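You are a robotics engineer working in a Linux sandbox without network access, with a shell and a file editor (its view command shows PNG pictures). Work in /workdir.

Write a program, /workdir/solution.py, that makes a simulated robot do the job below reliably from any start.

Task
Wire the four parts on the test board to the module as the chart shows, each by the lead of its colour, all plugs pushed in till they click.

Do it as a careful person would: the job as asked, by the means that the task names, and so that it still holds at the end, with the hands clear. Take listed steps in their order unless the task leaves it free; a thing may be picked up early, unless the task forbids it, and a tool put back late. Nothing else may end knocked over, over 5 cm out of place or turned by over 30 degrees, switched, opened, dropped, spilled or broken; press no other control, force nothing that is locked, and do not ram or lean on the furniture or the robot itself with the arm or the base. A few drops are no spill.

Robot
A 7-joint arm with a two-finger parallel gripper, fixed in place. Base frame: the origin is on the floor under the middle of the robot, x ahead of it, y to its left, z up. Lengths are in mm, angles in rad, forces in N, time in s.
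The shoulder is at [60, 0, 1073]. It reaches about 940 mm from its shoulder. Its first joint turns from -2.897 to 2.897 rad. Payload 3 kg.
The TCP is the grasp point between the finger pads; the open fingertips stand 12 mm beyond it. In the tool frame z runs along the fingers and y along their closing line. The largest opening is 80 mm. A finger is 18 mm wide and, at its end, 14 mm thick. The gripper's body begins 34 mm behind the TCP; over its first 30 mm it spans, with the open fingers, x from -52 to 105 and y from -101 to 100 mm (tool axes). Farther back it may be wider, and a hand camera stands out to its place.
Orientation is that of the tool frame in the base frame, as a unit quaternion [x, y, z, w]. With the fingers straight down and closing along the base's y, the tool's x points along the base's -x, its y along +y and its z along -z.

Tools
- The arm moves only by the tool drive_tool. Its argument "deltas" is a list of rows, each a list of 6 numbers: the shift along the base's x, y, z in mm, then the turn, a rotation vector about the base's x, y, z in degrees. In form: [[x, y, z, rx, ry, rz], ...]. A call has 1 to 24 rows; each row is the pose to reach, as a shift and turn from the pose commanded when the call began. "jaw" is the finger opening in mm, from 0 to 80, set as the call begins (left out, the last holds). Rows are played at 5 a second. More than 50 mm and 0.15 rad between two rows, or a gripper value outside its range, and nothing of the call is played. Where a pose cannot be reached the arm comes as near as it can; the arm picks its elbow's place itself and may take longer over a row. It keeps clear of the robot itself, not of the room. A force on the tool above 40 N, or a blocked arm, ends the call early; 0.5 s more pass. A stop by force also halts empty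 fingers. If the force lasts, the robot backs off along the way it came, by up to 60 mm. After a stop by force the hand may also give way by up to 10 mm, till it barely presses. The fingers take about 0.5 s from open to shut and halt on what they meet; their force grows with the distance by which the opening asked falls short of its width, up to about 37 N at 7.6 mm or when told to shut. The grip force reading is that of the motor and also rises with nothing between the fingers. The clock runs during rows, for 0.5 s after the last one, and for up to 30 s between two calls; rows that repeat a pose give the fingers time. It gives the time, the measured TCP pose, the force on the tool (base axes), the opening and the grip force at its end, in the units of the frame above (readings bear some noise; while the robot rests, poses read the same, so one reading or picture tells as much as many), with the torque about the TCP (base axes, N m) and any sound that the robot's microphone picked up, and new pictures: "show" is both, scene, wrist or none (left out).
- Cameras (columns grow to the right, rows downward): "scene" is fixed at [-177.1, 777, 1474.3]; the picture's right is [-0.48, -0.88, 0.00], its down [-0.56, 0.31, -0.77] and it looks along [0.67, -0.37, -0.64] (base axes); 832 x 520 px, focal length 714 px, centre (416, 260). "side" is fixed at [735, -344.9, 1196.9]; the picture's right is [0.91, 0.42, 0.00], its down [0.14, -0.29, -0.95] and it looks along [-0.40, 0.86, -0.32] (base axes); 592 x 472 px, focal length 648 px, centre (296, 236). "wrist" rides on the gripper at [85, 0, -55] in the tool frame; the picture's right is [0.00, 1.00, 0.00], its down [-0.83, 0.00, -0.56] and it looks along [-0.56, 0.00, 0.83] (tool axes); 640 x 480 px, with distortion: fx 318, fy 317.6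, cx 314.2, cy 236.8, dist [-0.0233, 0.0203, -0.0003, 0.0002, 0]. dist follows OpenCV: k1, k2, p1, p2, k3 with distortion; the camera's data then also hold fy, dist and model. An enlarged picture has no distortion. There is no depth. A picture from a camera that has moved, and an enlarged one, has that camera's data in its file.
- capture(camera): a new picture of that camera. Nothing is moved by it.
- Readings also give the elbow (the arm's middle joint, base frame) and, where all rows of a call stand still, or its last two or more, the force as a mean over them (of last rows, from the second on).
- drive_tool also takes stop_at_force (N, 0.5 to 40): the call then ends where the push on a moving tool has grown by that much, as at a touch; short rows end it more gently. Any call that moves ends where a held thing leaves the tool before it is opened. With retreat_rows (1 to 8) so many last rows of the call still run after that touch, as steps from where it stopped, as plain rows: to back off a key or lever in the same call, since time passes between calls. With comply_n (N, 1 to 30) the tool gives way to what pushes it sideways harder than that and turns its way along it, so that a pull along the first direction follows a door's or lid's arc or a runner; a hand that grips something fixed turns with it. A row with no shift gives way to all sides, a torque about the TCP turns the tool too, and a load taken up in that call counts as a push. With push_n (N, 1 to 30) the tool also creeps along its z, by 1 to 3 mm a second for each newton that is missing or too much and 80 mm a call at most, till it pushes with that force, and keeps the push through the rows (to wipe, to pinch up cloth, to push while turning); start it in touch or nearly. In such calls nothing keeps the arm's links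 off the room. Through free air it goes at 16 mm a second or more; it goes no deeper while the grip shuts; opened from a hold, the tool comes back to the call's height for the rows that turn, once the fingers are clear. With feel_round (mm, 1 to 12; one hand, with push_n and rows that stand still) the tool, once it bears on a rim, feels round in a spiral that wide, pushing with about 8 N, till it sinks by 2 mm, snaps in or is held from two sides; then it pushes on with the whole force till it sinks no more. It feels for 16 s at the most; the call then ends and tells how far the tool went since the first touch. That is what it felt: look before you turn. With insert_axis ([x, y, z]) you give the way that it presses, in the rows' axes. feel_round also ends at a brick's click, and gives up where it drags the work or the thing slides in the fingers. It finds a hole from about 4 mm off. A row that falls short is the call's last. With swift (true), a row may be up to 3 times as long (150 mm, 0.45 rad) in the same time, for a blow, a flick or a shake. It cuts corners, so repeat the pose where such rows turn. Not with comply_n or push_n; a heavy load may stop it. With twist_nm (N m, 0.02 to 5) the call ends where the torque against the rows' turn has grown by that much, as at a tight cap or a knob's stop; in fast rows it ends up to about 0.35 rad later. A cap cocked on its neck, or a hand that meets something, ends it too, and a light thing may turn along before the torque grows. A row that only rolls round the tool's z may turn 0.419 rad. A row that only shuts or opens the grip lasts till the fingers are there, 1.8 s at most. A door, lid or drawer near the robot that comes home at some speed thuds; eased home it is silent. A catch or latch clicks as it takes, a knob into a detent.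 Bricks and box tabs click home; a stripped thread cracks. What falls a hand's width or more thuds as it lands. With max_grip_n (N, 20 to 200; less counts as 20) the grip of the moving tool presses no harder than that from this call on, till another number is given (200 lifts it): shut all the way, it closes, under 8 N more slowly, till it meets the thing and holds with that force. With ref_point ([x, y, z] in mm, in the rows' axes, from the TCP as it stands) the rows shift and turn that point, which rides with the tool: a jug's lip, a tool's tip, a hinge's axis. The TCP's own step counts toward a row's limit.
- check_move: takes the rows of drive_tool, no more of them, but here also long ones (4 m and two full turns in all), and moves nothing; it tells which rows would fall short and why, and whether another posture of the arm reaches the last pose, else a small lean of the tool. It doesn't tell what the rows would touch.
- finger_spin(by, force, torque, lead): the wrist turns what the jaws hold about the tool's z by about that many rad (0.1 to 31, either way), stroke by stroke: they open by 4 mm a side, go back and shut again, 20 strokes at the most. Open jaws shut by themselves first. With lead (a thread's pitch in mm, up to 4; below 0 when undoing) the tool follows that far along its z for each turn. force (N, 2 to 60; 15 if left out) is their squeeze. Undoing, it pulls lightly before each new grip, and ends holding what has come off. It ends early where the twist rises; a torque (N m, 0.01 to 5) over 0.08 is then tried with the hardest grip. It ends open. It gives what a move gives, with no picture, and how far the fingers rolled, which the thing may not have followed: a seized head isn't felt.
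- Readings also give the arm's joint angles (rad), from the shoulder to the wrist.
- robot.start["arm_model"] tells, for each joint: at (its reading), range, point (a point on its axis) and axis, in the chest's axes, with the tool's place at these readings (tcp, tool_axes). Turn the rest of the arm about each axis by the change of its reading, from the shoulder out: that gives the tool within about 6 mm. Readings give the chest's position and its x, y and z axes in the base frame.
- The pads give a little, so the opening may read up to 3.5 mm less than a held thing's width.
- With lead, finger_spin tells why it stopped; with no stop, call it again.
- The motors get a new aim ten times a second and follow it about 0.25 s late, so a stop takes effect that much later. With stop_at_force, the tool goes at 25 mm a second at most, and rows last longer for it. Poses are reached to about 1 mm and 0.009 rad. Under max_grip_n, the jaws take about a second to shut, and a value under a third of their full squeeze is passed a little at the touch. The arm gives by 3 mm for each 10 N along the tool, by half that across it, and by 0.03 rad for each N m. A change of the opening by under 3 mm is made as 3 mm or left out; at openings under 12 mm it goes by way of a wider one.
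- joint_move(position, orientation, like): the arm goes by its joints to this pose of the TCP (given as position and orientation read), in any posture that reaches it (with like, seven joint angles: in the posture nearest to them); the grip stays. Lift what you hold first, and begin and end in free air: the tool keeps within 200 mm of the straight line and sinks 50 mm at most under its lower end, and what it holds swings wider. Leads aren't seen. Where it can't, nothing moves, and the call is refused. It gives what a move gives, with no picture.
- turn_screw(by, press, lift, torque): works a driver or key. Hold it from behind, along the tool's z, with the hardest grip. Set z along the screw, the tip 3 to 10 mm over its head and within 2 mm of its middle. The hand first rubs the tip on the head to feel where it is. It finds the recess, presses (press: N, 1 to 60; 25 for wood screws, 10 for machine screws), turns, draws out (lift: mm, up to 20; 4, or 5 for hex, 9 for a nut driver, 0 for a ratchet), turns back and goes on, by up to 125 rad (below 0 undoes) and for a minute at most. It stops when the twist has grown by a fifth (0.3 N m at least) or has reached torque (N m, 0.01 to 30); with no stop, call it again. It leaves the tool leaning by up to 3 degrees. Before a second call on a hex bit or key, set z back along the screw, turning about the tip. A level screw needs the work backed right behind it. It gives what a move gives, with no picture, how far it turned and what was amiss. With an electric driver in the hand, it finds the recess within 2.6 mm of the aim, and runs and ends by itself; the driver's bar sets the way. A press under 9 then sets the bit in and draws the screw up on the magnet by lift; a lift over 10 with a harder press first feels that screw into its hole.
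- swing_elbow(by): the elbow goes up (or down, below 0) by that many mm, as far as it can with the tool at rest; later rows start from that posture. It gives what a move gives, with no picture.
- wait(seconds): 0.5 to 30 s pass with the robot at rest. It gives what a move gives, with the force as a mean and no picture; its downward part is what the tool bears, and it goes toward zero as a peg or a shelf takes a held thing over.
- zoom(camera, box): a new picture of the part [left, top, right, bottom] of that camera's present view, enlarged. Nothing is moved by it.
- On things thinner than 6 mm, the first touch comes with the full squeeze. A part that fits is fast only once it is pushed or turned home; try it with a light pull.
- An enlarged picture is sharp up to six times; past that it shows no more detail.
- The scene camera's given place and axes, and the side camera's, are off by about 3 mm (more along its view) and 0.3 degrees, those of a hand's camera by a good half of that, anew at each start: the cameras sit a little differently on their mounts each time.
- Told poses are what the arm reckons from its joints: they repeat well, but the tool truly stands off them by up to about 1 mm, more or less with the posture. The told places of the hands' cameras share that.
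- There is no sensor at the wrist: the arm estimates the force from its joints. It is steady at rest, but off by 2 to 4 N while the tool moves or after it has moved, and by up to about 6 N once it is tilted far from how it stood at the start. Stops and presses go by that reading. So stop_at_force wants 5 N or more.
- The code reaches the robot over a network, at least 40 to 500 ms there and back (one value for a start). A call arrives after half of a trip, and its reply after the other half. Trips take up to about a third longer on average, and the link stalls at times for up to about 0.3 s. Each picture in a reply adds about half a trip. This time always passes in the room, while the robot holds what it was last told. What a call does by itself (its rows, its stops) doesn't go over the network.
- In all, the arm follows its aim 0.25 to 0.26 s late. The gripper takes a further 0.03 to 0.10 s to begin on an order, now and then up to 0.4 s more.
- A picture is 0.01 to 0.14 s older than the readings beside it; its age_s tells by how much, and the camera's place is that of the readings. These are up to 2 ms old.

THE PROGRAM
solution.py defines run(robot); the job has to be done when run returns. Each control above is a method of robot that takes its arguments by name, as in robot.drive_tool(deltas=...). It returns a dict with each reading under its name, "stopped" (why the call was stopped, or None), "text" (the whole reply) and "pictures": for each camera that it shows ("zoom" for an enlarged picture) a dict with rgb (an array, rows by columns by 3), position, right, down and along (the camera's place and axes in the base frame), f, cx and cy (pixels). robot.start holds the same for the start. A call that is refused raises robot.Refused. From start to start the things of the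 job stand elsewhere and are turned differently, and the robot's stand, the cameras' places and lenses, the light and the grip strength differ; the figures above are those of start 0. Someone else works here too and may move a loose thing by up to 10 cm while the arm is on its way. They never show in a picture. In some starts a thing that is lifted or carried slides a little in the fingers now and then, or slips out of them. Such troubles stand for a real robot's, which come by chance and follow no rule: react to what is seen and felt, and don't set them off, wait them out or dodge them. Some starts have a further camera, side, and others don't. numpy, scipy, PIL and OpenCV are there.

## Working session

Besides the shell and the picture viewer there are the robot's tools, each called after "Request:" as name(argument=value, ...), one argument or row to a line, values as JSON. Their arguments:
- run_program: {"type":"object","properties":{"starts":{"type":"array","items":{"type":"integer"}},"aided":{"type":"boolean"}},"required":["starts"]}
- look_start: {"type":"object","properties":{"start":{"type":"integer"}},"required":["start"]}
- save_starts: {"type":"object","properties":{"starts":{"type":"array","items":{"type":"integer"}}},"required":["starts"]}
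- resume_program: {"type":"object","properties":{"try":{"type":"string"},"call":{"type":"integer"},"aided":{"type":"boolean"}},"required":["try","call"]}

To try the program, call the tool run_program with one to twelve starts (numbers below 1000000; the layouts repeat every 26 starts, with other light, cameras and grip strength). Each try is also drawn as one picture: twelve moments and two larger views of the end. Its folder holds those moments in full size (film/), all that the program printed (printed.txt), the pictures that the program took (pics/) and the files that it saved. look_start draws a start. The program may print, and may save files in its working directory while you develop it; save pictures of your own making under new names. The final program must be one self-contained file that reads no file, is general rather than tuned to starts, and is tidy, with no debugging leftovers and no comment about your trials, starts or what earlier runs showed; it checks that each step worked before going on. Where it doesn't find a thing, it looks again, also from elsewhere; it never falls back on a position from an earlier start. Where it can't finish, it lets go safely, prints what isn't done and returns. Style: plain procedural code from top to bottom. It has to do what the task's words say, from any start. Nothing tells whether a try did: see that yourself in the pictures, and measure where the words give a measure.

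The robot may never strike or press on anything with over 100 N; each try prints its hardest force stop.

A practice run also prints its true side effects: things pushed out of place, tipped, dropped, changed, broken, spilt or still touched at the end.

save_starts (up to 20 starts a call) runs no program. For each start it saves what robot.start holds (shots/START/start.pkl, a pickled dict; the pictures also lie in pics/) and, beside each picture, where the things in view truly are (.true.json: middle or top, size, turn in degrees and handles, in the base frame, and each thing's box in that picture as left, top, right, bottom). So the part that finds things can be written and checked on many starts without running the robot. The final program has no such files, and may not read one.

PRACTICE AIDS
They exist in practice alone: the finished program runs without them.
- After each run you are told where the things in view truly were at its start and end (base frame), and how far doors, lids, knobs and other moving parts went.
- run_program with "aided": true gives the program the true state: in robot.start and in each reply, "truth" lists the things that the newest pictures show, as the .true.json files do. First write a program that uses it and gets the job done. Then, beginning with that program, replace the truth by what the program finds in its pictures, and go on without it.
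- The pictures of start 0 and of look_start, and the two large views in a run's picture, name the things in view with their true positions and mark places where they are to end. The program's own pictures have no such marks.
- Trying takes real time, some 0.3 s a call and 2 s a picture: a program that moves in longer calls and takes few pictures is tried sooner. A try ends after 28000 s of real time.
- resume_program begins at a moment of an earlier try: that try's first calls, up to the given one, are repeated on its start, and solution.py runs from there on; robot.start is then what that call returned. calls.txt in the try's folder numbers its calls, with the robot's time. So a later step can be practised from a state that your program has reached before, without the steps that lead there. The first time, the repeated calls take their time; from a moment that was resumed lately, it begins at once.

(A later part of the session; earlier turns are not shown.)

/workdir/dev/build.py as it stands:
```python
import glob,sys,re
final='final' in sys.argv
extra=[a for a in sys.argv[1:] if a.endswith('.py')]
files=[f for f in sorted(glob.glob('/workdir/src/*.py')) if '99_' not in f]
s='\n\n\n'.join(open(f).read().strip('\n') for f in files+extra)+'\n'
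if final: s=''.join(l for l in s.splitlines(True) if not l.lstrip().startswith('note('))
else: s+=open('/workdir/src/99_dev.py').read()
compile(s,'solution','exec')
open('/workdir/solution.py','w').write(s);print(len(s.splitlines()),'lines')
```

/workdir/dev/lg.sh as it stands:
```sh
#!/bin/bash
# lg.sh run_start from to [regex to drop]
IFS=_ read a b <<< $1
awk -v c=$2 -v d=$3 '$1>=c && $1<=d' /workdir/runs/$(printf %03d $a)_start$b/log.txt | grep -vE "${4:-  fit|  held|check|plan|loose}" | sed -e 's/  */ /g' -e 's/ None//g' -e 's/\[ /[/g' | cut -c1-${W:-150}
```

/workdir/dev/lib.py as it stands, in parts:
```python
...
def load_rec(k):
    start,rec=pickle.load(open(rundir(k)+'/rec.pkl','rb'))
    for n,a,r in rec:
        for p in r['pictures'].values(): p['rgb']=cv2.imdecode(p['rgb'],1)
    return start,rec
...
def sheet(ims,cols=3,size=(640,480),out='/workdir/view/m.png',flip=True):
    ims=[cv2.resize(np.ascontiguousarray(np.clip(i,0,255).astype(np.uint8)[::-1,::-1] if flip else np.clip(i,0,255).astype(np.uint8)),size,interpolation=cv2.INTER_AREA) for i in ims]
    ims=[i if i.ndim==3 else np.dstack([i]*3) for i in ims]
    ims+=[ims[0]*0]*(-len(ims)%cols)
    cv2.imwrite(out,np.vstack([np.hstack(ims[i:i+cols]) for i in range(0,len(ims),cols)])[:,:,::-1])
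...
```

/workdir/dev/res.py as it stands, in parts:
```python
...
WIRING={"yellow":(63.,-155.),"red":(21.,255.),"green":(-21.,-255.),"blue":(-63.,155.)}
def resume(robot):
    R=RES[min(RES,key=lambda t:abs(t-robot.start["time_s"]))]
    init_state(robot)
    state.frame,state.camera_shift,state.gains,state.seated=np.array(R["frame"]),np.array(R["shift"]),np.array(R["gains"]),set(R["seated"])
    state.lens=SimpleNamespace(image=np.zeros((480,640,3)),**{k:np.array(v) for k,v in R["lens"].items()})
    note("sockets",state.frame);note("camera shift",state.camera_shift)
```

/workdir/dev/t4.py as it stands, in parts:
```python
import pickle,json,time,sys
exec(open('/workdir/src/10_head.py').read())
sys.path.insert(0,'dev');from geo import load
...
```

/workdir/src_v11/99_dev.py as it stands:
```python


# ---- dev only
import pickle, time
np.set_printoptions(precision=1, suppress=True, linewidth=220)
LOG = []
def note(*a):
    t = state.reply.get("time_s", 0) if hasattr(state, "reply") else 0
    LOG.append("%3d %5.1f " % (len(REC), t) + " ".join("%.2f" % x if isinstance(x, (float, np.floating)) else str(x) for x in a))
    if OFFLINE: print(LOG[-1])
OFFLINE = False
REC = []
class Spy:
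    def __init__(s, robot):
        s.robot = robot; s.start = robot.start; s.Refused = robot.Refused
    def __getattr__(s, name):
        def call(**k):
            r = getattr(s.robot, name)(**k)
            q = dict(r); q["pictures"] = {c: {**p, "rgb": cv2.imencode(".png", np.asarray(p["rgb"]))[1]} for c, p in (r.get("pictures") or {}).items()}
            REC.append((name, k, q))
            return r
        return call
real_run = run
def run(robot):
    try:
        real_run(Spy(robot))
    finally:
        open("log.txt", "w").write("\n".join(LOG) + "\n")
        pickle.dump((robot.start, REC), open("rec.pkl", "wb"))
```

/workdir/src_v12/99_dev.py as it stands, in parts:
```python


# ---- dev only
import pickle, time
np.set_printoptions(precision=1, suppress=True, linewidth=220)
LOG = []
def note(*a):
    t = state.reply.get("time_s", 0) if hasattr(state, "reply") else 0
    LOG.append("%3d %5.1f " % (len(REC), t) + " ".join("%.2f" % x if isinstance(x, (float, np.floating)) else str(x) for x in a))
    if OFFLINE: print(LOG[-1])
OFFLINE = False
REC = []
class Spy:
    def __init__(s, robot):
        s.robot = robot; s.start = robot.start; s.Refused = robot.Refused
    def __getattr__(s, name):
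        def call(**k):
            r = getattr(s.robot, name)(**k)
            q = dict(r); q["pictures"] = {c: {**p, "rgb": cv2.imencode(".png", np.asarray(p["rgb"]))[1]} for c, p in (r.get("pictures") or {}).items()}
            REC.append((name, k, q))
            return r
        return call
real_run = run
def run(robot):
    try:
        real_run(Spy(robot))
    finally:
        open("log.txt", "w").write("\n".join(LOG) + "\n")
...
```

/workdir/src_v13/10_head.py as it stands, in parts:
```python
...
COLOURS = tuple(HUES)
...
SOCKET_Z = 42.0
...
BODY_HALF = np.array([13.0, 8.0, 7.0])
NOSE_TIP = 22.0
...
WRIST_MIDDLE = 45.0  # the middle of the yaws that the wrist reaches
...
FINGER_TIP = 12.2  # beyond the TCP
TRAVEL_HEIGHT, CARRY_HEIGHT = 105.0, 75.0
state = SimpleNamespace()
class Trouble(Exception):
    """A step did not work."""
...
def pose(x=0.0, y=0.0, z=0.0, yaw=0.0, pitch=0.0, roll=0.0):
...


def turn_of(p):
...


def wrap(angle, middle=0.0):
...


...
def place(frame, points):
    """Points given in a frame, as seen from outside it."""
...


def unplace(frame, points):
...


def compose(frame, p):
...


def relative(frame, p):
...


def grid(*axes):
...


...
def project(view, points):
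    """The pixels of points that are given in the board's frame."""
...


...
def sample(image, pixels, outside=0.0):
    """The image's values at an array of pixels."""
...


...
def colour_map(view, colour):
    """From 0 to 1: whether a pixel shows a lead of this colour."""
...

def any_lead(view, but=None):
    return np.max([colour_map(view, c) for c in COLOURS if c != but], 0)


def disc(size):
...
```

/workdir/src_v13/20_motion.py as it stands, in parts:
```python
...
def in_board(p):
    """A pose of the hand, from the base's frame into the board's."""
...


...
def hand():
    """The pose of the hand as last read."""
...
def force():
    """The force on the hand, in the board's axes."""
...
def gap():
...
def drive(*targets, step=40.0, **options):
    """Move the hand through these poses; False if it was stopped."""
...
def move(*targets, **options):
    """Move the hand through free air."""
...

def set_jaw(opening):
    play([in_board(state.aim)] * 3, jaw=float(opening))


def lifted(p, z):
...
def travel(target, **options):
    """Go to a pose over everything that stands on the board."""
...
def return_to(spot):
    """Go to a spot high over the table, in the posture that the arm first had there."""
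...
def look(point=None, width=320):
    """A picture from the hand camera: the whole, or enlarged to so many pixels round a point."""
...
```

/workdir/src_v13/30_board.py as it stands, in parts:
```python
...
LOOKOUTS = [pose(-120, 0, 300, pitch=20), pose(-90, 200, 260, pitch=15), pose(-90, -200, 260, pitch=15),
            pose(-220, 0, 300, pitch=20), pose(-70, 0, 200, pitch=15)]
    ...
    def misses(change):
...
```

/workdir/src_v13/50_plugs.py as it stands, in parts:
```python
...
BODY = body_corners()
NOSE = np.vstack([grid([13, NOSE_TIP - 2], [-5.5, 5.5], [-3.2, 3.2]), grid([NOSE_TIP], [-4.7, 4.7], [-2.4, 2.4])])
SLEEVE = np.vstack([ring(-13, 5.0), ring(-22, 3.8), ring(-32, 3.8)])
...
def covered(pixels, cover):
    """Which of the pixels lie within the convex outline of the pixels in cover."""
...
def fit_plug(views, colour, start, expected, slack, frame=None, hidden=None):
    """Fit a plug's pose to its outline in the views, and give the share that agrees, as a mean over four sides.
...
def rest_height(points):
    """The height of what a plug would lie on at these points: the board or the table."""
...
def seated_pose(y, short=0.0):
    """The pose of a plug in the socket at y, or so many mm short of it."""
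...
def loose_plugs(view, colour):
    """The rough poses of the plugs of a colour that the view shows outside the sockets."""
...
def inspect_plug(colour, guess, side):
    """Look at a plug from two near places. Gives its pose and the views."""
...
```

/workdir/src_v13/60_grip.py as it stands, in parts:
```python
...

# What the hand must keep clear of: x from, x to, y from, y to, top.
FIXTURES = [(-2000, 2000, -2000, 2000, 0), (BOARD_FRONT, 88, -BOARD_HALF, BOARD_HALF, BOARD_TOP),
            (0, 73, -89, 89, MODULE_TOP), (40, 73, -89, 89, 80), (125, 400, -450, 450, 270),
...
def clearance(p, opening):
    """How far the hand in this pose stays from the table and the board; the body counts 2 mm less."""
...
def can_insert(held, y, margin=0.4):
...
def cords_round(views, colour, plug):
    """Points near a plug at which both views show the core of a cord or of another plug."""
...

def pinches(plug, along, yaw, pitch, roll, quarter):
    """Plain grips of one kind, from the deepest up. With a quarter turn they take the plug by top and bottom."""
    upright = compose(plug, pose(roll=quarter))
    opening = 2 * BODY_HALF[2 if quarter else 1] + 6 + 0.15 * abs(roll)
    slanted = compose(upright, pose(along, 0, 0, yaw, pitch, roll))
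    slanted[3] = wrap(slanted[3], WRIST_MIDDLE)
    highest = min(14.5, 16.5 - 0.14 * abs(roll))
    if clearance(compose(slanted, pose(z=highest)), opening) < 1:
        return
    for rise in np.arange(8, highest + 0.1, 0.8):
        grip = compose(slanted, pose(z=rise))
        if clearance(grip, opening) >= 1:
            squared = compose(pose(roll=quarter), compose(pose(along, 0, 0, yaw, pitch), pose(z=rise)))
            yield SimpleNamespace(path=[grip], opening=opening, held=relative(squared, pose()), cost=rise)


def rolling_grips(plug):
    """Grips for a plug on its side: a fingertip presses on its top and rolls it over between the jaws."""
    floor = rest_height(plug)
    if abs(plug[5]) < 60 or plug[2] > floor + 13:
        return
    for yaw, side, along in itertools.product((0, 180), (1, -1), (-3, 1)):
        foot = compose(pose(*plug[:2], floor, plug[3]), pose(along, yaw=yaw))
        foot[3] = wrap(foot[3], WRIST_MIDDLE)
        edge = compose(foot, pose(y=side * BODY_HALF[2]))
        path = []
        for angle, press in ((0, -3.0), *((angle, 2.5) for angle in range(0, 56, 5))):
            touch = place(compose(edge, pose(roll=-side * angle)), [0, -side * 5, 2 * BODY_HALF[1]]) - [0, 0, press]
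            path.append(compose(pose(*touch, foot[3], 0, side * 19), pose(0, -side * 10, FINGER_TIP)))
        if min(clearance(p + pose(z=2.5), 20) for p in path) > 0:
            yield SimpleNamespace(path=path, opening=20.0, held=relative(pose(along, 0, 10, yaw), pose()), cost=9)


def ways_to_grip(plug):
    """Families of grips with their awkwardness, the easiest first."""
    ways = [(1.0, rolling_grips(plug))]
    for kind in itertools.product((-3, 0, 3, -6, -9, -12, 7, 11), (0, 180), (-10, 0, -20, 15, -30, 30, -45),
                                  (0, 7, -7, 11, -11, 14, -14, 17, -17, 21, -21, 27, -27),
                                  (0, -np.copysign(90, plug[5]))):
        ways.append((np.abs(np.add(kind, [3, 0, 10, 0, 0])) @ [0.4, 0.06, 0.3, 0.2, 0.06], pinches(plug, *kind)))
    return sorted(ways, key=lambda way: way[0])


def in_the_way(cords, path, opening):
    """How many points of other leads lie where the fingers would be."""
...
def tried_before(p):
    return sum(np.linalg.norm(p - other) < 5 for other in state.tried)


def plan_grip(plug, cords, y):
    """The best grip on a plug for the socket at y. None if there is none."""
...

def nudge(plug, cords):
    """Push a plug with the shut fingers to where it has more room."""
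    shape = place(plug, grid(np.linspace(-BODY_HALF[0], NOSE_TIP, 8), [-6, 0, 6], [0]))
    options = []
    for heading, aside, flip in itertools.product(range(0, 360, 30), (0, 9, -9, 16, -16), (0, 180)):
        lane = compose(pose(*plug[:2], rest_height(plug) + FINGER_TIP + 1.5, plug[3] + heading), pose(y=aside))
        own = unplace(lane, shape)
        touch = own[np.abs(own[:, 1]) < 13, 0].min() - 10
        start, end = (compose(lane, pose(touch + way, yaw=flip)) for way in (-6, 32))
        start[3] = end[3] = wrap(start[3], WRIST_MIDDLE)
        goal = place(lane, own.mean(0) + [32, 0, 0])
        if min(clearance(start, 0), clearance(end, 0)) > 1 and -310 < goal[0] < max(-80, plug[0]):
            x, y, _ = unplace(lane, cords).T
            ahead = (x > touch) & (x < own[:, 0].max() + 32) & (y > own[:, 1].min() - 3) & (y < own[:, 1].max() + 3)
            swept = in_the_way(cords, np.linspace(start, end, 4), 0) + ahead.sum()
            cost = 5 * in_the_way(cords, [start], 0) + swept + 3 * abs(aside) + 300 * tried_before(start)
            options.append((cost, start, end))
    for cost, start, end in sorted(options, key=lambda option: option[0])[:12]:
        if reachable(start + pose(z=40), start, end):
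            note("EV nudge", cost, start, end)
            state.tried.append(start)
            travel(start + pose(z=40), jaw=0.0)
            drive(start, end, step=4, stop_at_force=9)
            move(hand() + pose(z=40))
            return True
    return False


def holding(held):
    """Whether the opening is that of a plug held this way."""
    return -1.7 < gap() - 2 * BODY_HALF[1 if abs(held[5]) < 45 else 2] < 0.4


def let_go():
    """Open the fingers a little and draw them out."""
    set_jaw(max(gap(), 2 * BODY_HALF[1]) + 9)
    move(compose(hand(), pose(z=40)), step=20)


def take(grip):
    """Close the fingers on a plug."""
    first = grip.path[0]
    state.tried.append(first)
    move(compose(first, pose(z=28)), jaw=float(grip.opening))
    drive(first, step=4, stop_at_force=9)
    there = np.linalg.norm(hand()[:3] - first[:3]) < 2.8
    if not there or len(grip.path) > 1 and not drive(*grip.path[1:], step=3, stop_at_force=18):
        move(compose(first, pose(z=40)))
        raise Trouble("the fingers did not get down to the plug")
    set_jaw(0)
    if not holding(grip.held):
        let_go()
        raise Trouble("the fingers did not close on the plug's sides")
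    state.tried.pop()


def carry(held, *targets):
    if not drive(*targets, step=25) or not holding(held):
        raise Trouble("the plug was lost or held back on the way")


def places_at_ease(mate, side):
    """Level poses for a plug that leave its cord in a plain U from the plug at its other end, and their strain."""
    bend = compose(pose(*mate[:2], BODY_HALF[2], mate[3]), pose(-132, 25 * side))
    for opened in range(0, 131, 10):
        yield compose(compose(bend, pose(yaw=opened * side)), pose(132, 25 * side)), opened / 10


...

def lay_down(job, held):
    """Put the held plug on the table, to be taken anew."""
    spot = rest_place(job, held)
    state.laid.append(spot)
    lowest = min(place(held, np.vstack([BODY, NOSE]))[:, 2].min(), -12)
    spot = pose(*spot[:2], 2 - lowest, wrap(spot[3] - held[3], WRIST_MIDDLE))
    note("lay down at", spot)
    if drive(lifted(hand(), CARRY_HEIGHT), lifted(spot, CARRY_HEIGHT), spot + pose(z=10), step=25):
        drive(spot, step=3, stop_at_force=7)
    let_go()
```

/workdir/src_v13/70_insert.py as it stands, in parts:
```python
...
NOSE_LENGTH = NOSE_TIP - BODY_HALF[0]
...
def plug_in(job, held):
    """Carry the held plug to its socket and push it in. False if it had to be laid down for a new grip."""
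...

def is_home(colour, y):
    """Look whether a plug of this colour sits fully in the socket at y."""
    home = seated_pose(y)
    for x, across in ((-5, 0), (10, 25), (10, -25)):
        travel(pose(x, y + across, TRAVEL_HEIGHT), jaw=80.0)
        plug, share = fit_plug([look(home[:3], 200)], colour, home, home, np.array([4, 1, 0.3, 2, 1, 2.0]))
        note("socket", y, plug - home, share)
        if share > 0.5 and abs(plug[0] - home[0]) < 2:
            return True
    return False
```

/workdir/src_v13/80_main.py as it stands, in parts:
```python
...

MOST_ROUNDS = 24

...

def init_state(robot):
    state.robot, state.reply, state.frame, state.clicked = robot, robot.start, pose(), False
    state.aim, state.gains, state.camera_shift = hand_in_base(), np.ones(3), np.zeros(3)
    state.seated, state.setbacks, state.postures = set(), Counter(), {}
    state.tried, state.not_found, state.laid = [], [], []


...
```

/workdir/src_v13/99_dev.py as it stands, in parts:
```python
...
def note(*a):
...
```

```bash
cd /workdir && python3 - <<'EOF'
import re
def sub(f,a,b,n=1):
    s=open(f).read();assert s.count(a)>=1,(f,a);open(f,'w').write(s.replace(a,b,n))
def cut(f,a,b,new):
    s=open(f).read();i=s.index(a);j=s.index(b,i) if b else len(s);open(f,'w').write(s[:i]+new+s[j:])
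M,G,I,N='src/20_motion.py','src/60_grip.py','src/70_insert.py','src/80_main.py'

sub(M,'''def set_jaw(opening):''','''def feel_to(target):
    """Go to a pose, or only till something is touched. Gives the way that is left, in mm."""
    rest = force()
    if not drive(target, step=4, stop_at_force=9):
        # The force reading is rough in motion: go on in small steps and judge each at rest.
        for _ in range(20):
            way = target - hand()
            if np.linalg.norm(way[:3]) < 2 or np.linalg.norm(force() - rest) > 5:
                break
            drive(in_board(state.aim) + way * 2 / np.linalg.norm(way[:3]))
        drive(hand())
    return np.linalg.norm((target - hand())[:3])


def set_jaw(opening):''')

sub(G,'''# What the hand must keep clear of: x from, x to, y from, y to, top.
FIXTURES = [(-2000, 2000, -2000, 2000, 0),''','''# What the hand must keep clear of: x from, x to, y from, y to, top. A fingertip may graze the table.
FIXTURES = [(-2000, 2000, -2000, 2000, -0.5),''')
cut(G,'def pinches(','def ways_to_grip','''def pinches(plug, along, yaw, pitch, roll, quarter):
    """Plain grips of one kind, from the deepest up. With a quarter turn they take the plug by top and bottom."""
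    upright = compose(plug, pose(roll=quarter))
    opening = 2 * BODY_HALF[2 if quarter else 1] + 5.5 + 0.03 * abs(roll)
    slanted = compose(upright, pose(along, 0, 0, yaw, pitch, roll))
    slanted[3] = wrap(slanted[3], WRIST_MIDDLE)
    highest = min(14.5, 16.5 - 0.14 * abs(roll))
    if clearance(compose(slanted, pose(z=highest)), opening) < 0.5:
        return
    for rise in np.arange(8, highest + 0.1, 0.5):
        grip = compose(slanted, pose(z=rise))
        if clearance(grip, opening) >= 0.5:
            squared = compose(pose(roll=quarter), compose(pose(along, 0, 0, yaw, pitch), pose(z=rise)))
            yield SimpleNamespace(path=[grip], opening=opening, held=relative(squared, pose()),
                                  cost=rise + max(rise - 11, 0))


def rolling_grips(plug):
    """Grips for a plug on its side: a fingertip presses on its top and rolls it over between the jaws."""
    floor = rest_height(plug)
    if abs(plug[5]) < 60 or plug[2] > floor + 13:
        return
    for yaw, side, along in itertools.product((0, 180), (1, -1), (-3, 1)):
        foot = compose(pose(*plug[:2], floor, plug[3]), pose(along, yaw=yaw))
        foot[3] = wrap(foot[3], WRIST_MIDDLE)
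        edge = compose(foot, pose(y=side * BODY_HALF[2]))
        path = []
        for angle, press in ((0, -3.0), *((angle, 4.0) for angle in np.linspace(0, 55, 9))):
            touch = place(compose(edge, pose(roll=-side * angle)), [0, -side * 6.5, 2 * BODY_HALF[1]]) - [0, 0, press]
            p = compose(pose(*touch, foot[3], 0, side * 19), pose(0, -side * 10, FINGER_TIP))
            path.append(p + pose(z=np.clip(-clearance(p, 20), 0, 2)))
        if min(clearance(p, 20) for p in path) > -0.1:
            yield SimpleNamespace(path=path, opening=20.0, held=relative(pose(along, 0, 10, yaw), pose()), cost=9)


''')
sub(G,'''    for kind in itertools.product((-3, 0, 3, -6, -9, -12, 7, 11), (0, 180), (-10, 0, -20, 15, -30, 30, -45),
                                  (0, 7, -7, 11, -11, 14, -14, 17, -17, 21, -21, 27, -27),
                                  (0, -np.copysign(90, plug[5]))):''','''    rolls = [0] + [side * roll for roll in (5, 8, 10, 12, 14, 16, 18, 21, 27) for side in (1, -1)]
    for kind in itertools.product((-3, 0, 3, -6, -9, -12, 7, 11), (0, 180), (-10, -5, 0, -20, 15, -30, 30, -45),
                                  rolls, (0, -np.copysign(90, plug[5]))):''')
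sub(G,'''    return sum(np.linalg.norm(p - other) < 5 for other in state.tried)''','''    """How often a pose of the hand like this one has failed."""
    return sum(np.exp(-np.sum((p - other) ** 2) / 100) for other in state.tried)''')
cut(G,'def nudge(','def holding(','''def clutter(job, spot, half_width):
    """The share of a strip of table round a spot that leads took up in the overview, the job's plug aside."""
    points = place(spot, grid(range(-24, 25, 2), range(-half_width, half_width + 1, 2), [0]))
    pixels = project(job.overview, points)
    own = covered(pixels, project(job.overview, place(job.plug, np.vstack([1.3 * BODY, SLEEVE]))))
    return np.mean(sample(any_lead(job.overview), pixels, outside=0.2) * ~own)


def bad_place(job, spot):
    """How bad a level spot on the table is for gripping the job's plug there."""
    off_limits = spot[0] < -300 or abs(spot[1]) > 330 or clearance(pose(*spot[:2], 15, spot[3]), 22) < 1
    stretch = 0 if job.mate is None else np.linalg.norm(place(spot, [-40, 0, 0]) - place(job.mate, [-40, 0, 0]))
    repeats = sum(np.linalg.norm(spot[:2] - other[:2]) < 25 for other in state.laid)
    return 200 * clutter(job, spot, 36) + max(stretch - 200, 0) / 4 + 8 * repeats + 100 * off_limits


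def slide(job, cords):
    """Press the shut fingers on a plug's top and slide it to where it has more room."""
    plug = job.plug
    level = pose(*plug[:2], rest_height(plug) + BODY_HALF[2], plug[3])
    top = grid(range(-12, 13, 2), range(-6, 7, 2), [0])
    presses = []
    for along, aside, yaw in itertools.product(range(-15, 16, 5), (0, 5, -5, 10, -10), range(0, 360, 30)):
        p = compose(level, pose(along, aside, BODY_HALF[2] + FINGER_TIP, yaw))
        p[3] = wrap(p[3], WRIST_MIDDLE)
        contact = (np.abs(unplace(p, place(level, top))[:, :2]) < [9, 14]).all(1).mean()
        if contact > 0.3 and abs(p[3] - WRIST_MIDDLE) < 120 and clearance(p - pose(z=2), 0) > 1:
            presses.append((in_the_way(cords, [p], 0) - 40 * contact + 30 * tried_before(p), p))
    if not presses:
        raise Trouble(f"there is no way to get at the {job.colour} plug")
    press = min(presses, key=lambda option: option[0])[1]

    def cost(shift):
        swept = sum(clutter(job, level + part * shift, 8) for part in (0.33, 0.67, 1))
        blocked = clearance(press + shift - pose(z=2), 0) < 1
        return bad_place(job, level + shift) + 60 * swept + np.linalg.norm(shift) / 10 + 1000 * blocked

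    shift = min((pose(way * np.cos(a), way * np.sin(a)) for way in (20, 35, 50) for a in np.arange(16) * np.pi / 8), key=cost)
    note("EV slide", press, shift[:2], cost(shift))
    state.tried.append(press)
    state.laid.append(level + shift)
    move(press + pose(z=plug[2] - level[2] + 25), jaw=0.0)
    feel_to(press - pose(z=3))
    pressing = hand() - pose(z=2)
    drive(pressing, pressing + shift, step=5)
    move(hand() + pose(z=40))


''')
cut(G,'def let_go(','def carry(','''def let_go():
    """Open the fingers a little and draw them out."""
    set_jaw(max(gap(), 2 * BODY_HALF[1]) + 9)
    drive(compose(hand(), pose(z=40)), step=20)


def take(grip):
    """Close the fingers on a plug."""
    first = grip.path[0]
    state.tried.append(first)
    move(compose(first, pose(z=28)), jaw=float(grip.opening))
    if feel_to(first) > 2.8 or len(grip.path) > 1 and not drive(*grip.path[1:], step=4):
        move(compose(first, pose(z=40)))
        raise Trouble("the fingers did not get down to the plug")
    set_jaw(0)
    if not holding(grip.held):
        let_go()
        raise Trouble("the fingers did not close on the plug's sides")
    state.tried.pop()


''')
cut(G,'def places_at_ease(',None,'''def lay_down(job, held):
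    """Put the held plug on a clear spot nearby, to be taken anew."""
    now = compose(hand(), held)
    heading = np.clip(wrap(now[3], 0.0 if abs(held[3]) > 90 else WRIST_MIDDLE), -90, 90)
    spots = [pose(x, now[1] + y, BODY_HALF[2], heading + yaw)
             for x, y, yaw in grid(range(-260, -70, 20), range(-100, 101, 20), (0, 20, -20))]

    def cost(spot):
        beyond_wrist = abs(wrap(spot[3] - held[3] - WRIST_MIDDLE)) > 150
        return bad_place(job, spot) + np.linalg.norm((spot - now)[[0, 1, 3]]) / 10 + 1000 * beyond_wrist

    spot = min(spots, key=cost)
    state.laid.append(spot)
    lowest = min(place(held, np.vstack([BODY, NOSE]))[:, 2].min(), -FINGER_TIP)
    spot = pose(*spot[:2], 1 - lowest, wrap(spot[3] - held[3], WRIST_MIDDLE))
    note("lay down at", spot)
    if drive(lifted(hand(), CARRY_HEIGHT), lifted(spot, CARRY_HEIGHT), spot + pose(z=15), step=25):
        feel_to(spot)
    let_go()
''')

cut(I,'def is_home(',None,'''def sits_in(plug, y):
    """Whether a plug in this pose is fully in the socket at y; its cord may pull it askew."""
    off = place(plug, [BODY_HALF[0], 0, 0]) - [0, y, SOCKET_Z]
    return bool((np.abs(off) < [2, 5, 4]).all()) and np.abs(plug[3:5]).max() < 15


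def is_home(colour, y):
    """Look whether a plug of this colour sits fully in the socket at y."""
    for x, across in ((-5, 0), (10, 25), (10, -25)):
        travel(pose(x, y + across, TRAVEL_HEIGHT), jaw=80.0)
        view = look(seated_pose(y)[:3], 200)
        for yaw in (0, 8, -8):
            start = compose(pose(0, y, SOCKET_Z, yaw), pose(-BODY_HALF[0]))
            plug, share = fit_plug([view], colour, start, start, np.array([4, 1, 0.3, 3, 1, 2.0]))
            note("socket", y, plug - seated_pose(y), share)
            if share > 0.5 and sits_in(plug, y):
                return True
    return False
''')

cut(N,'MOST_ROUNDS','def init_state','''MOST_ROUNDS = 30
PATIENCE = 8  # setbacks with one lead before another gets its turn


def jobs_in_view(view, colour, ends):
    """For each loose plug of a lead: its rough pose, its socket and the plug at the other end."""
    sockets = sorted(y for y in ends if y not in state.seated)
    plugs = loose_plugs(view, colour)[:len(sockets)] if sockets else []
    mates = [seated_pose(y) for y in ends if y in state.seated] or [None]
    if len(plugs) == 2:
        # The plug on the left goes to the socket on the left, so that the cord stays uncrossed.
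        left = sum(turn_of(p).apply([0, 1, 0]) for p in plugs) + [0, 0.5, 0]
        plugs.sort(key=lambda p: p[:3] @ left)
        mates = plugs[::-1]
    elif plugs:
        sockets.sort(key=lambda y: abs(y - plugs[0][1]))
    return [SimpleNamespace(colour=colour, plug=plug, y=y, mate=mate, overview=view)
            for plug, y, mate in zip(plugs, sockets, mates)]


def choose_job(wiring):
    """Look over the table for the next plug: that of the lead in hand, else the nearest to the board.

    In this order no finished lead comes to lie across one that has yet to be lifted.
    """
    def turn(colour):
        return sum(state.setbacks[y] for y in wiring[colour]) // PATIENCE, colour != state.lead

    def doubts(job):
        return (job.mate is None) + sum(np.linalg.norm(job.plug[:2] - p[:2]) < 15 for p in state.not_found)

    def rank(job):
        return doubts(job) // 2, turn(job.colour), doubts(job), 100 * (state.setbacks[job.y] // 3) - job.plug[0]

    due = min(turn(colour) for colour, ends in wiring.items() if not state.seated.issuperset(ends))
    jobs = []
    for spot in LOOKOUTS:
        return_to(spot)
        view = look()
        jobs += [job for colour, ends in wiring.items() for job in jobs_in_view(view, colour, ends)]
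        best = min(jobs, key=rank, default=None)
        if best is not None and not doubts(best) and turn(best.colour) == due:
            break
    return best


def connect(job):
    """Take one plug and put it into its socket. False if it was only moved to where it can be taken better."""
    state.lead = job.colour
    job.plug, views = inspect_plug(job.colour, job.plug, side=(-1) ** state.setbacks[job.y])
    note("plug", job.colour, job.plug, "for", job.y)
    if sits_in(job.plug, job.y):
        return True
    cords = cords_round(views, job.colour, job.plug)
    grip = plan_grip(job.plug, cords, job.y)
    if grip is None or state.misses[job.y] >= (1 if grip.crowd > 100 else 3):
        state.misses[job.y] = 0
        slide(job, cords)
        return False
    note("grip", grip.path[-1], grip.opening, grip.held, len(grip.path), "crowd", grip.crowd)
    state.misses[job.y] += 1
    take(grip)
    state.misses[job.y] = 0
    here, held = grip.path[-1], grip.held
    if job.plug[0] > -NOSE_TIP - 2 and job.plug[2] > SOCKET_Z - 8:
        here = here - pose(x=NOSE_LENGTH + 6)  # It sticks in a socket: draw it out first.
        carry(held, here)
    up = compose(here, pose(z=30))
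    carry(held, up, pose(*lifted(up + pose(z=15), CARRY_HEIGHT + rest_height(up))[:4]))
    if can_insert(held, job.y):
        return plug_in(job, held)
    lay_down(job, held)
    return False


def free_the_hand(job):
    """After a setback: put down whatever is still held, and lift the hand."""
    if job is not None and 2 < gap() < 19 and state.reply["grasp_force"] > 8:
        lay_down(job, pose(3, 0, -12))
    drive(lifted(hand(), TRAVEL_HEIGHT), step=20)


def wire(wiring):
    """Put in plug after plug, till all are seen to be home."""
    colours = {y: colour for colour, ends in wiring.items() for y in ends}
    for _ in range(MOST_ROUNDS):
        job = None
        try:
            job = choose_job(wiring) if len(state.seated) < len(colours) else None
            if job is None:
                state.seated = {y for y in sorted(colours) if is_home(colours[y], y)}
                if len(state.seated) == len(colours):
                    return
            elif connect(job):
                state.seated.add(job.y)
            else:
                state.setbacks[job.y] += 1
        except (Trouble, state.robot.Refused) as trouble:
            note("TROUBLE", trouble)
            print("Trying again:", trouble)
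            if job is not None:
                state.setbacks[job.y] += 1
            free_the_hand(job)
    missing = sorted({colours[y] for y in colours if y not in state.seated})
    raise Trouble(f"these leads are not plugged in at both ends: {', '.join(missing) or 'not checked'}")


''')
sub(N,'''    state.seated, state.setbacks, state.postures = set(), Counter(), {}
''','''    state.seated, state.lead, state.postures = set(), None, {}
    state.setbacks, state.misses = Counter(), Counter()
''')
sub('src/10_head.py','''def any_lead(view, but=None):
    return np.max([colour_map(view, c) for c in COLOURS if c != but], 0)''','''def any_lead(view, but=None):
    if ("any", but) not in view.maps:
        view.maps["any", but] = np.max([colour_map(view, c) for c in COLOURS if c != but], 0)
    return view.maps["any", but]''')
EOF
cat dev/summ.py; python3 dev/show.py 3 500 21_8:28,81,92 21_2:97 11_2:136 21_8:188
```

```text
import sys,glob,re
for d in sorted(glob.glob('/workdir/runs/%03d_*'%int(sys.argv[1])),key=lambda d:int(d.split('start')[1])):
    try:L=open(d+'/log.txt').read().splitlines()
    except: print(d,'no log');continue
    ev=[];n=0
    for l in L:
        m=l.split(None,2)
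        if len(m)<3 or not m[0].isdigit(): continue
        c,t,x=m
        if x.startswith('plug '):
            p=[float(v) for v in re.search(r'\[(.*?)\]',x).group(1).split()]
            odd=abs(p[4])>8 or abs(p[5])>8 or p[2]>10
            ev.append('| %s %s%s'%(c,x.split()[1][0],'(%d,%d,%d,%d,%d,%d)'%tuple(p) if odd else ''))
        elif x.startswith('grip ') and int(x.split()[-1])>1: ev.append('ROLL')
        elif x.startswith('aim '): ev.append('a')
        elif x.startswith('pushed') and 'True' in x: ev.append('OK')
        elif x.startswith('lay down'): ev.append('LAY')
        elif x.startswith('TROUBLE'): ev.append('T[%s:%s]'%(c,x[8:45]))
        elif x.startswith('ELBOW'): ev.append('ELBOW%s'%c)
        elif x.startswith('POSTURE'): ev.append('P')
        elif x.startswith('EV '): ev.append(x[3:60] if 'nudge' not in x else 'NUDGE')
        elif re.match(r'socket -?\d',x):
            p=[float(v) for v in re.search(r'\[(.*?)\]',x).group(1).split()];sh=float(x.split()[-1])
            if abs(p[0])>1 or abs(p[3])>2.5 or sh<.6: ev.append('S%s(%.1f,%.1f,%.2f)'%(x.split()[1][:-3],p[0],p[3],sh))
    print(d.split('start')[1]+':',' '.join(ev).replace(' a OK',''))
```

View /workdir/view/m.png

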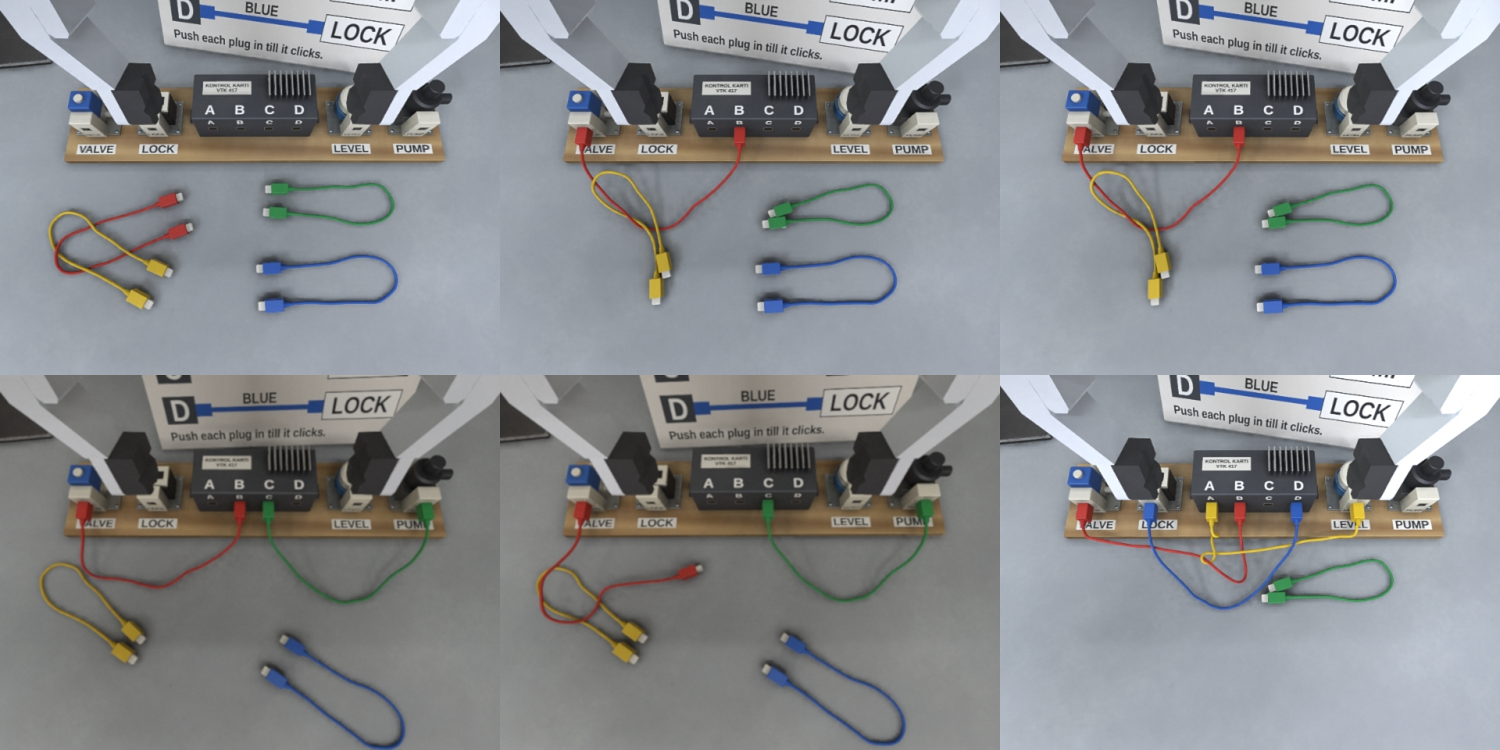

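```bash
cd /workdir && python3 - <<'EOF'
import sys;sys.path.insert(0,'dev');from lib import *
ims=[]
ks=['11_1','11_8','10_21','21_2','21_17','21_18','21_19']
for k in ks:
    s,rec=load_rec(k)
    caps=[r['pictures']['wrist']['rgb'] for n,a,r in rec if n=='capture']
    ims.append((caps[1][0:330],caps[-1][70:400]))
import cv2
sheet([i[0] for i in ims[:4]]+[i[1] for i in ims[:4]]+[i[0] for i in ims[4:]]+[ims[0][0]*0]+[i[1] for i in ims[4:]],4,(400,206))
EOF
ls runs/011_start8 runs/011_start8/film
```

```text
runs/011_start8:
calls.txt
film
film.png
log.txt
pics
printed.txt
rec.pkl
solution.py

runs/011_start8/film:
00_0s.png
01_25s.png
02_63s.png
03_90s.png
04_130s.png
05_165s.png
06_232s.png
07_289s.png
08_397s.png
09_494s.png
10_645s.png
11_708s.png
```

View /workdir/view/m.png

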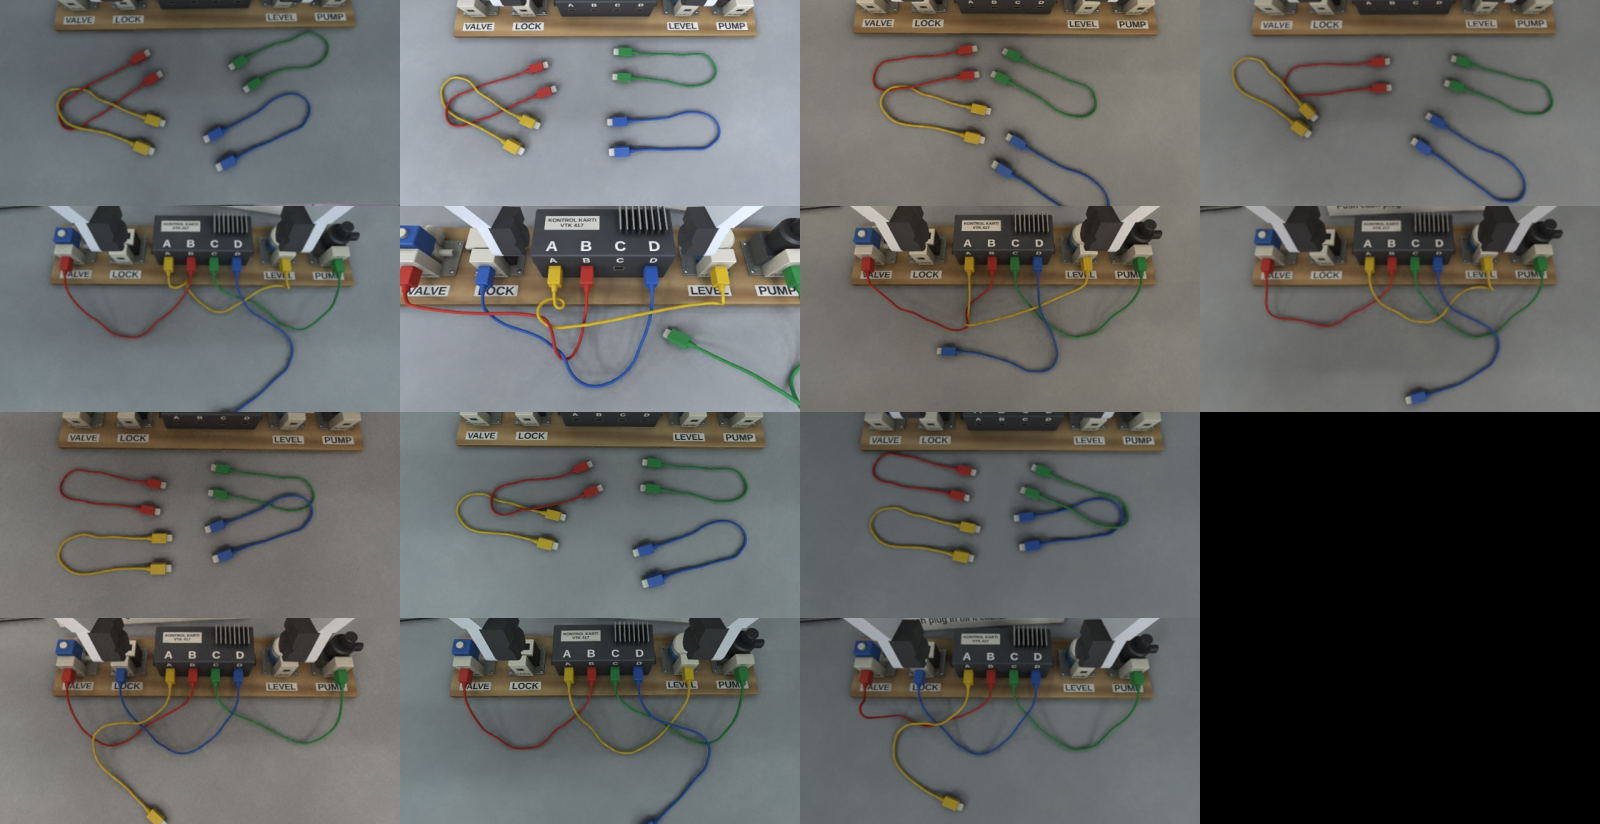

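```bash
cd /workdir && python3 - <<'EOF'
import sys;sys.path.insert(0,'dev');from lib import *
ims=[]
for k,box in (('11_1',(70,110)),('11_8',(50,100)),('10_21',(100,60)),('21_2',(30,70))):
    s,rec=load_rec(k)
    caps=[r['pictures']['wrist']['rgb'] for n,a,r in rec if n=='capture']
    im=caps[1][0:330][::-1,::-1]
    x,y=box;ims.append(cv2.resize(np.clip(im[y:y+140,x:x+180]*1.3,0,255).astype(np.uint8),None,fx=4,fy=4,interpolation=cv2.INTER_CUBIC))
sheet(ims,2,(720,560),flip=False)
EOF
```

```text
(no output)
```

View /workdir/view/m.png

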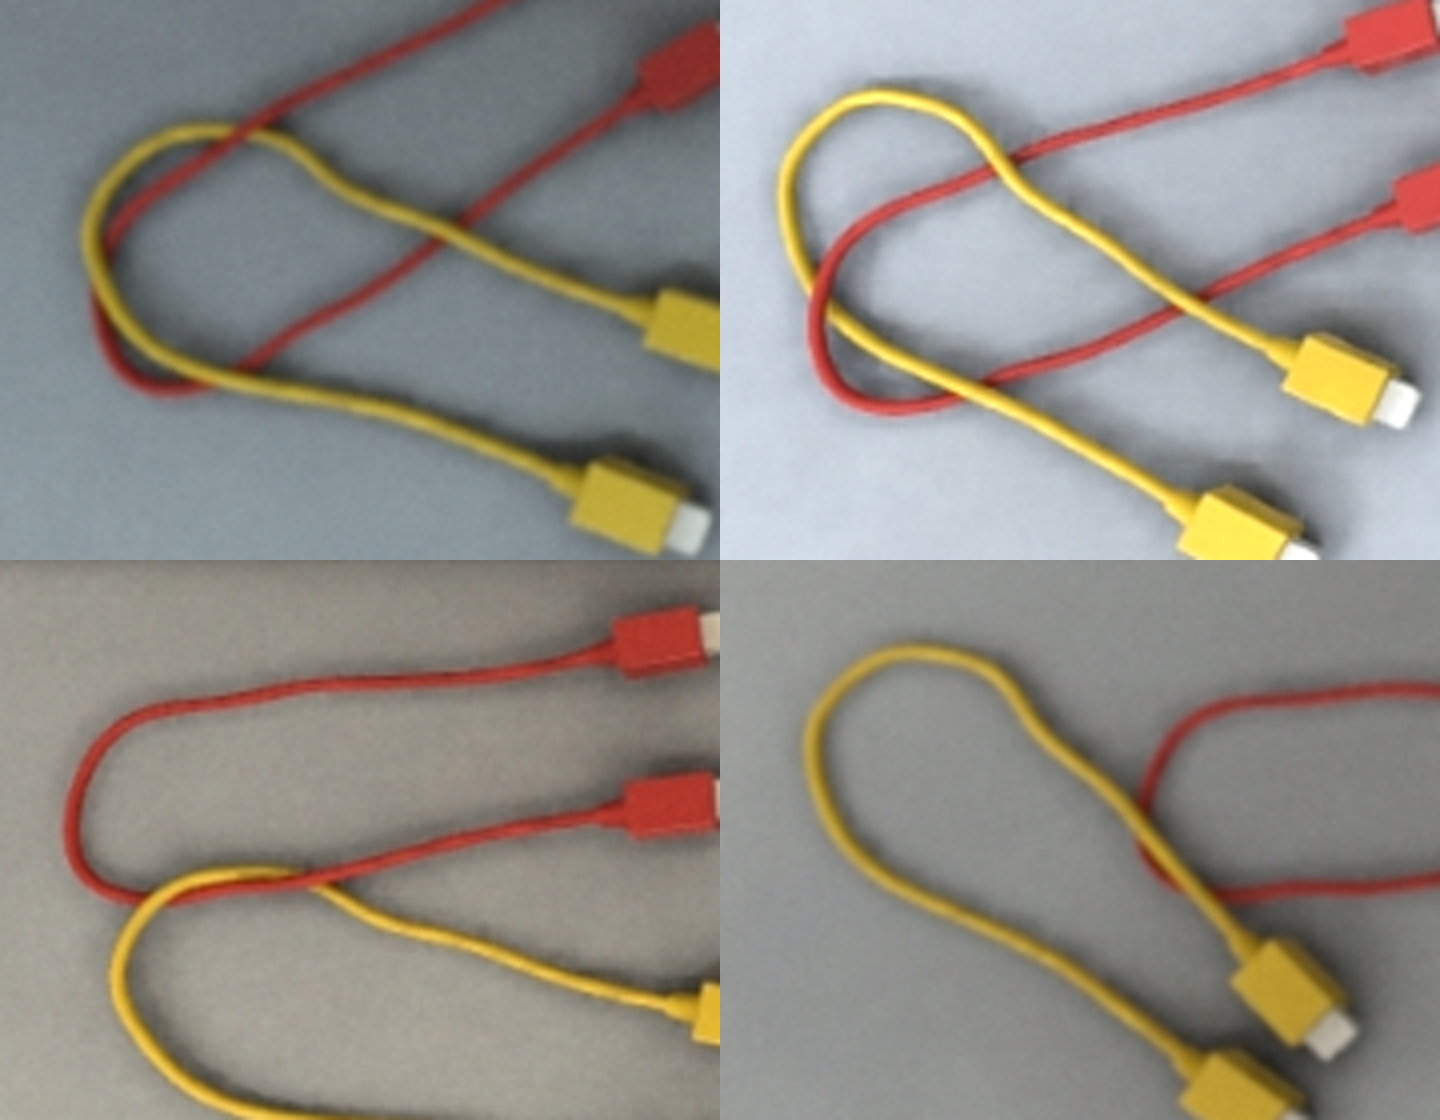

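```bash
cd /workdir && dev/lg.sh 21_8 130 146; grep -E " plug yellow" runs/011_start8/log.txt runs/010_start21/log.txt| cut -c1-110; grep -E " socket -?[0-9]" runs/011_start8/log.txt | tail -8; dev/lg.sh 21_8 360 368
```

```text
130 244.2 plug yellow [-187.2 123.5 7.6 178.7 3.1 0.6] for -155.00
131 244.2 grip [-183.2 123.5 15.7 178.6 -6.9 0.6] 22.00 [3. 0. -8.5 0. 10. 0. ] 1
132 246.9 play 2 {'jaw': 22.0} -> [-179.7 123.8 43.8 178.4 -7. 0.4] F [2. 0.3 1.2] gap 21.60 
133 249.5 play 9 {'stop_at_force': 9} -> [-182.8 123.4 15.4 178.5 -7. 0.5] F [0.4 0.9 3.5] gap 21.60 
134 251.2 play 3 {'jaw': 0.0} -> [-182.8 123.4 15.5 178.5 -7. 0.5] F [0.4 1. 3.5] gap 15.20 
135 253.0 play 5 {} -> [-180.2 123.4 75.1 178.6 0.1 0. ] F [1.1 0.7 0.5] gap 15.20 
136 258.1 play 21 {} -> [-71.4 -119.9 74.9 22.6 -8.6 -0.2] F [2.3 2.6 0.8] gap 15.20 
137 260.1 play 6 {} -> [-43.5 -154.5 50.3 0.2 -10.1 0. ] F [1.3 1.8 -1.1] gap 15.20 
138 260.1 aim [2.5 -0.2 -8.3 0.2 8.6 -0.3] socket [0. 0.1 -0. ]
139 262.0 play 2 {} -> [-29.7 -155.3 49.2 0. -8.6 0. ] F [0.4 1.8 0.7] gap 15.20 
140 264.2 play 7 {} -> [-22.8 -155.2 50. -0.2 -8.4 0.4] F [-8.9 1. 2.2] gap 15.20 
140 264.2 pushed: short 6.08 push 9.26 off [-0.5 0.2 0.1 0.3 0.1] clicked False
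141 265.9 play 4 {} -> [-20.6 -155.4 50.2 -0.3 -8.2 0.4] F [-14.2 1.1 3.4] gap 15.20 
141 265.9 pushed: short 3.89 push 14.57 off [-0.7 0.4 -0. 0.4 0.2] clicked False
142 267.5 play 4 {} -> [-16.2 -155.4 50.1 -0.2 -8.4 0.4] F [-13. 0.9 3.2] gap 15.20 snap 
142 267.5 pushed: short -0.50 push 13.37 off [-0.7 0.3 0.1 0.3 0.1] clicked True
143 268.7 play 2 {} -> [-16.3 -155.4 50.1 -0.3 -8.4 0.4] F [-2.3 0.2 0.6] gap 15.20 
144 270.4 play 3 {'jaw': 25.0} -> [-16.3 -155.4 50.1 -0.3 -8.4 0.4] F [-1.9 -0.2 0.8] gap 25.20 
145 272.0 play 4 {} -> [-21.7 -155.5 89.9 -0.3 -8.4 0.4] F [0.1 1.1 -0.4] gap 25.20 
146 274.7 play 9 {'jaw': 80.0} -> [-120.3 0.1 300.6 -0.1 20. 0.2] F [1.8 2.7 0. ] gap 79.60 
runs/011_start8/log.txt:315 583.8 plug yellow [-195.3  129.     7.   199.6   -0.3   -0.4] for 63.00
runs/011_start8/log.txt:337 627.1 plug yellow [-227.1  138.3    6.9  182.4   -0.2   -1.3] for -155.00
runs/010_start21/log.txt:100 152.5 plug yellow [-184.6   48.2    7.2 -104.9    0.6   -0.6] for 63.00
runs/010_start21/log.txt:120 183.7 plug yellow [-232.9   58.4    7.  -103.8    0.7   -0.5] for -155.00
360 657.8 plug yellow [-13.6 60.4 42.4 9.7 -0.3 0.2] for 63.00
362 657.8 grip [-18.3 61.9 49.9 9.7 -10.3 -16.8] 24.55 [3. 0. -8.5 0. 10. 0. ] 1
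363 663.3 play 4 {'jaw': 24.55} -> [-23.9 69.4 76.2 9.4 -10.4 -16.8] F [1.1 -2. 1.9] gap 24.80 
364 665.7 play 8 {'stop_at_force': 9} -> [-18.5 62.1 50.2 9.4 -10.4 -16.8] F [2.3 -0.2 1.9] gap 24.80 
365 667.4 play 3 {'jaw': 0.0} -> [-18.7 62.3 50.7 9.3 -10.4 -16.5] F [2.1 -0.6 3.5] gap 16.00 
366 668.7 play 2 {} -> [-21.7 62.3 51.8 9.3 -12. -15.9] F [3.3 -0.7 1.9] gap 15.20 stopped in row 2: the force on the tool passed its limit at 40 N (t
366 668.7 TROUBLE the plug was lost or held back on the way
366 668.7 lay down at [-146.7 4.3 21. 80. 0. 0. ]
367 670.0 play 14 {} -> [-44. 51.8 76.3 22.3 -10.2 -13.4] F [1.8 -0.4 1.3] gap 0.00 stopped in row 3: the held thing left the tool; the commanded pose
368 671.7 play 3 {'jaw': 25.0} -> [-43.9 51.8 76.3 22.3 -10.2 -13.4] F [0.6 0.6 0.5] gap 24.80 
```

```bash
cd /workdir && python3 dev/mkres.py 21_8:80:255,21 21_8:27: 21_2:96:255,21,-21,-255 21_22:151:255,-21,-255 && cat > dev/e13.py <<'EOF'
MOST_ROUNDS = 4
def run(robot):
    resume(robot)
    try:
        wire(WIRING)
    except Trouble as t:
        print(t)
EOF
python3 dev/build.py dev/res.py dev/e13.py
```

```text
1375 lines
```

Request:
resume_program(
  try="021_start8",
  call=80,
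)

```text
start 8: the program ran to its end; ended at 268 s after 57 calls; force stops 0; side effects: none; picture: runs/029_start8/film.png
truly, at the start (base frame, mm): red lead middle [313.0, 557.0, 744.0]; red plug middle [420.0, 536.0, 747.0], turned -116.0 degrees; red plug middle [400.0, 490.0, 747.0], turned -114.0 degrees; blue lead middle [523.0, 266.0, 743.0]; blue plug middle [460.0, 355.0, 747.0], turned 48.0 degrees; blue plug middle [427.0, 318.0, 747.0], turned 48.0 degrees; yellow lead middle [290.0, 567.0, 745.0]; yellow plug middle [345.0, 472.0, 747.0], turned -158.0 degrees; yellow plug middle [298.0, 460.0, 747.0], turned -161.0 degrees; green lead middle [613.0, 341.0, 743.0]; green plug middle [562.0, 438.0, 747.0], turned 41.0 degrees; green plug middle [524.0, 405.0, 747.0], turned 41.0 degrees
truly, at the end (base frame, mm): red lead middle [417.0, 546.0, 762.0]; red plug middle [397.0, 687.0, 782.0], turned -44.0 degrees; red plug middle [563.0, 522.0, 782.0], turned -45.0 degrees; blue lead middle [523.0, 266.0, 743.0]; blue plug middle [460.0, 355.0, 747.0], turned 48.0 degrees; blue plug middle [427.0, 318.0, 747.0], turned 48.0 degrees; yellow lead middle [373.0, 556.0, 755.0]; yellow plug middle [357.0, 471.0, 747.0], turned 151.0 degrees; yellow plug middle [327.0, 452.0, 747.0], turned 141.0 degrees; green lead middle [570.0, 363.0, 753.0]; green plug middle [592.0, 492.0, 782.0], turned -45.0 degrees; green plug middle [508.0, 402.0, 747.0], turned 10.0 degrees; wiring chart middle [805.0, 653.0, 873.0], turned -55.0 degrees
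Trying again: the fingers did not get down to the plug
Trying again: the fingers did not get down to the plug
these leads are not plugged in at both ends: blue, green, yellow
```

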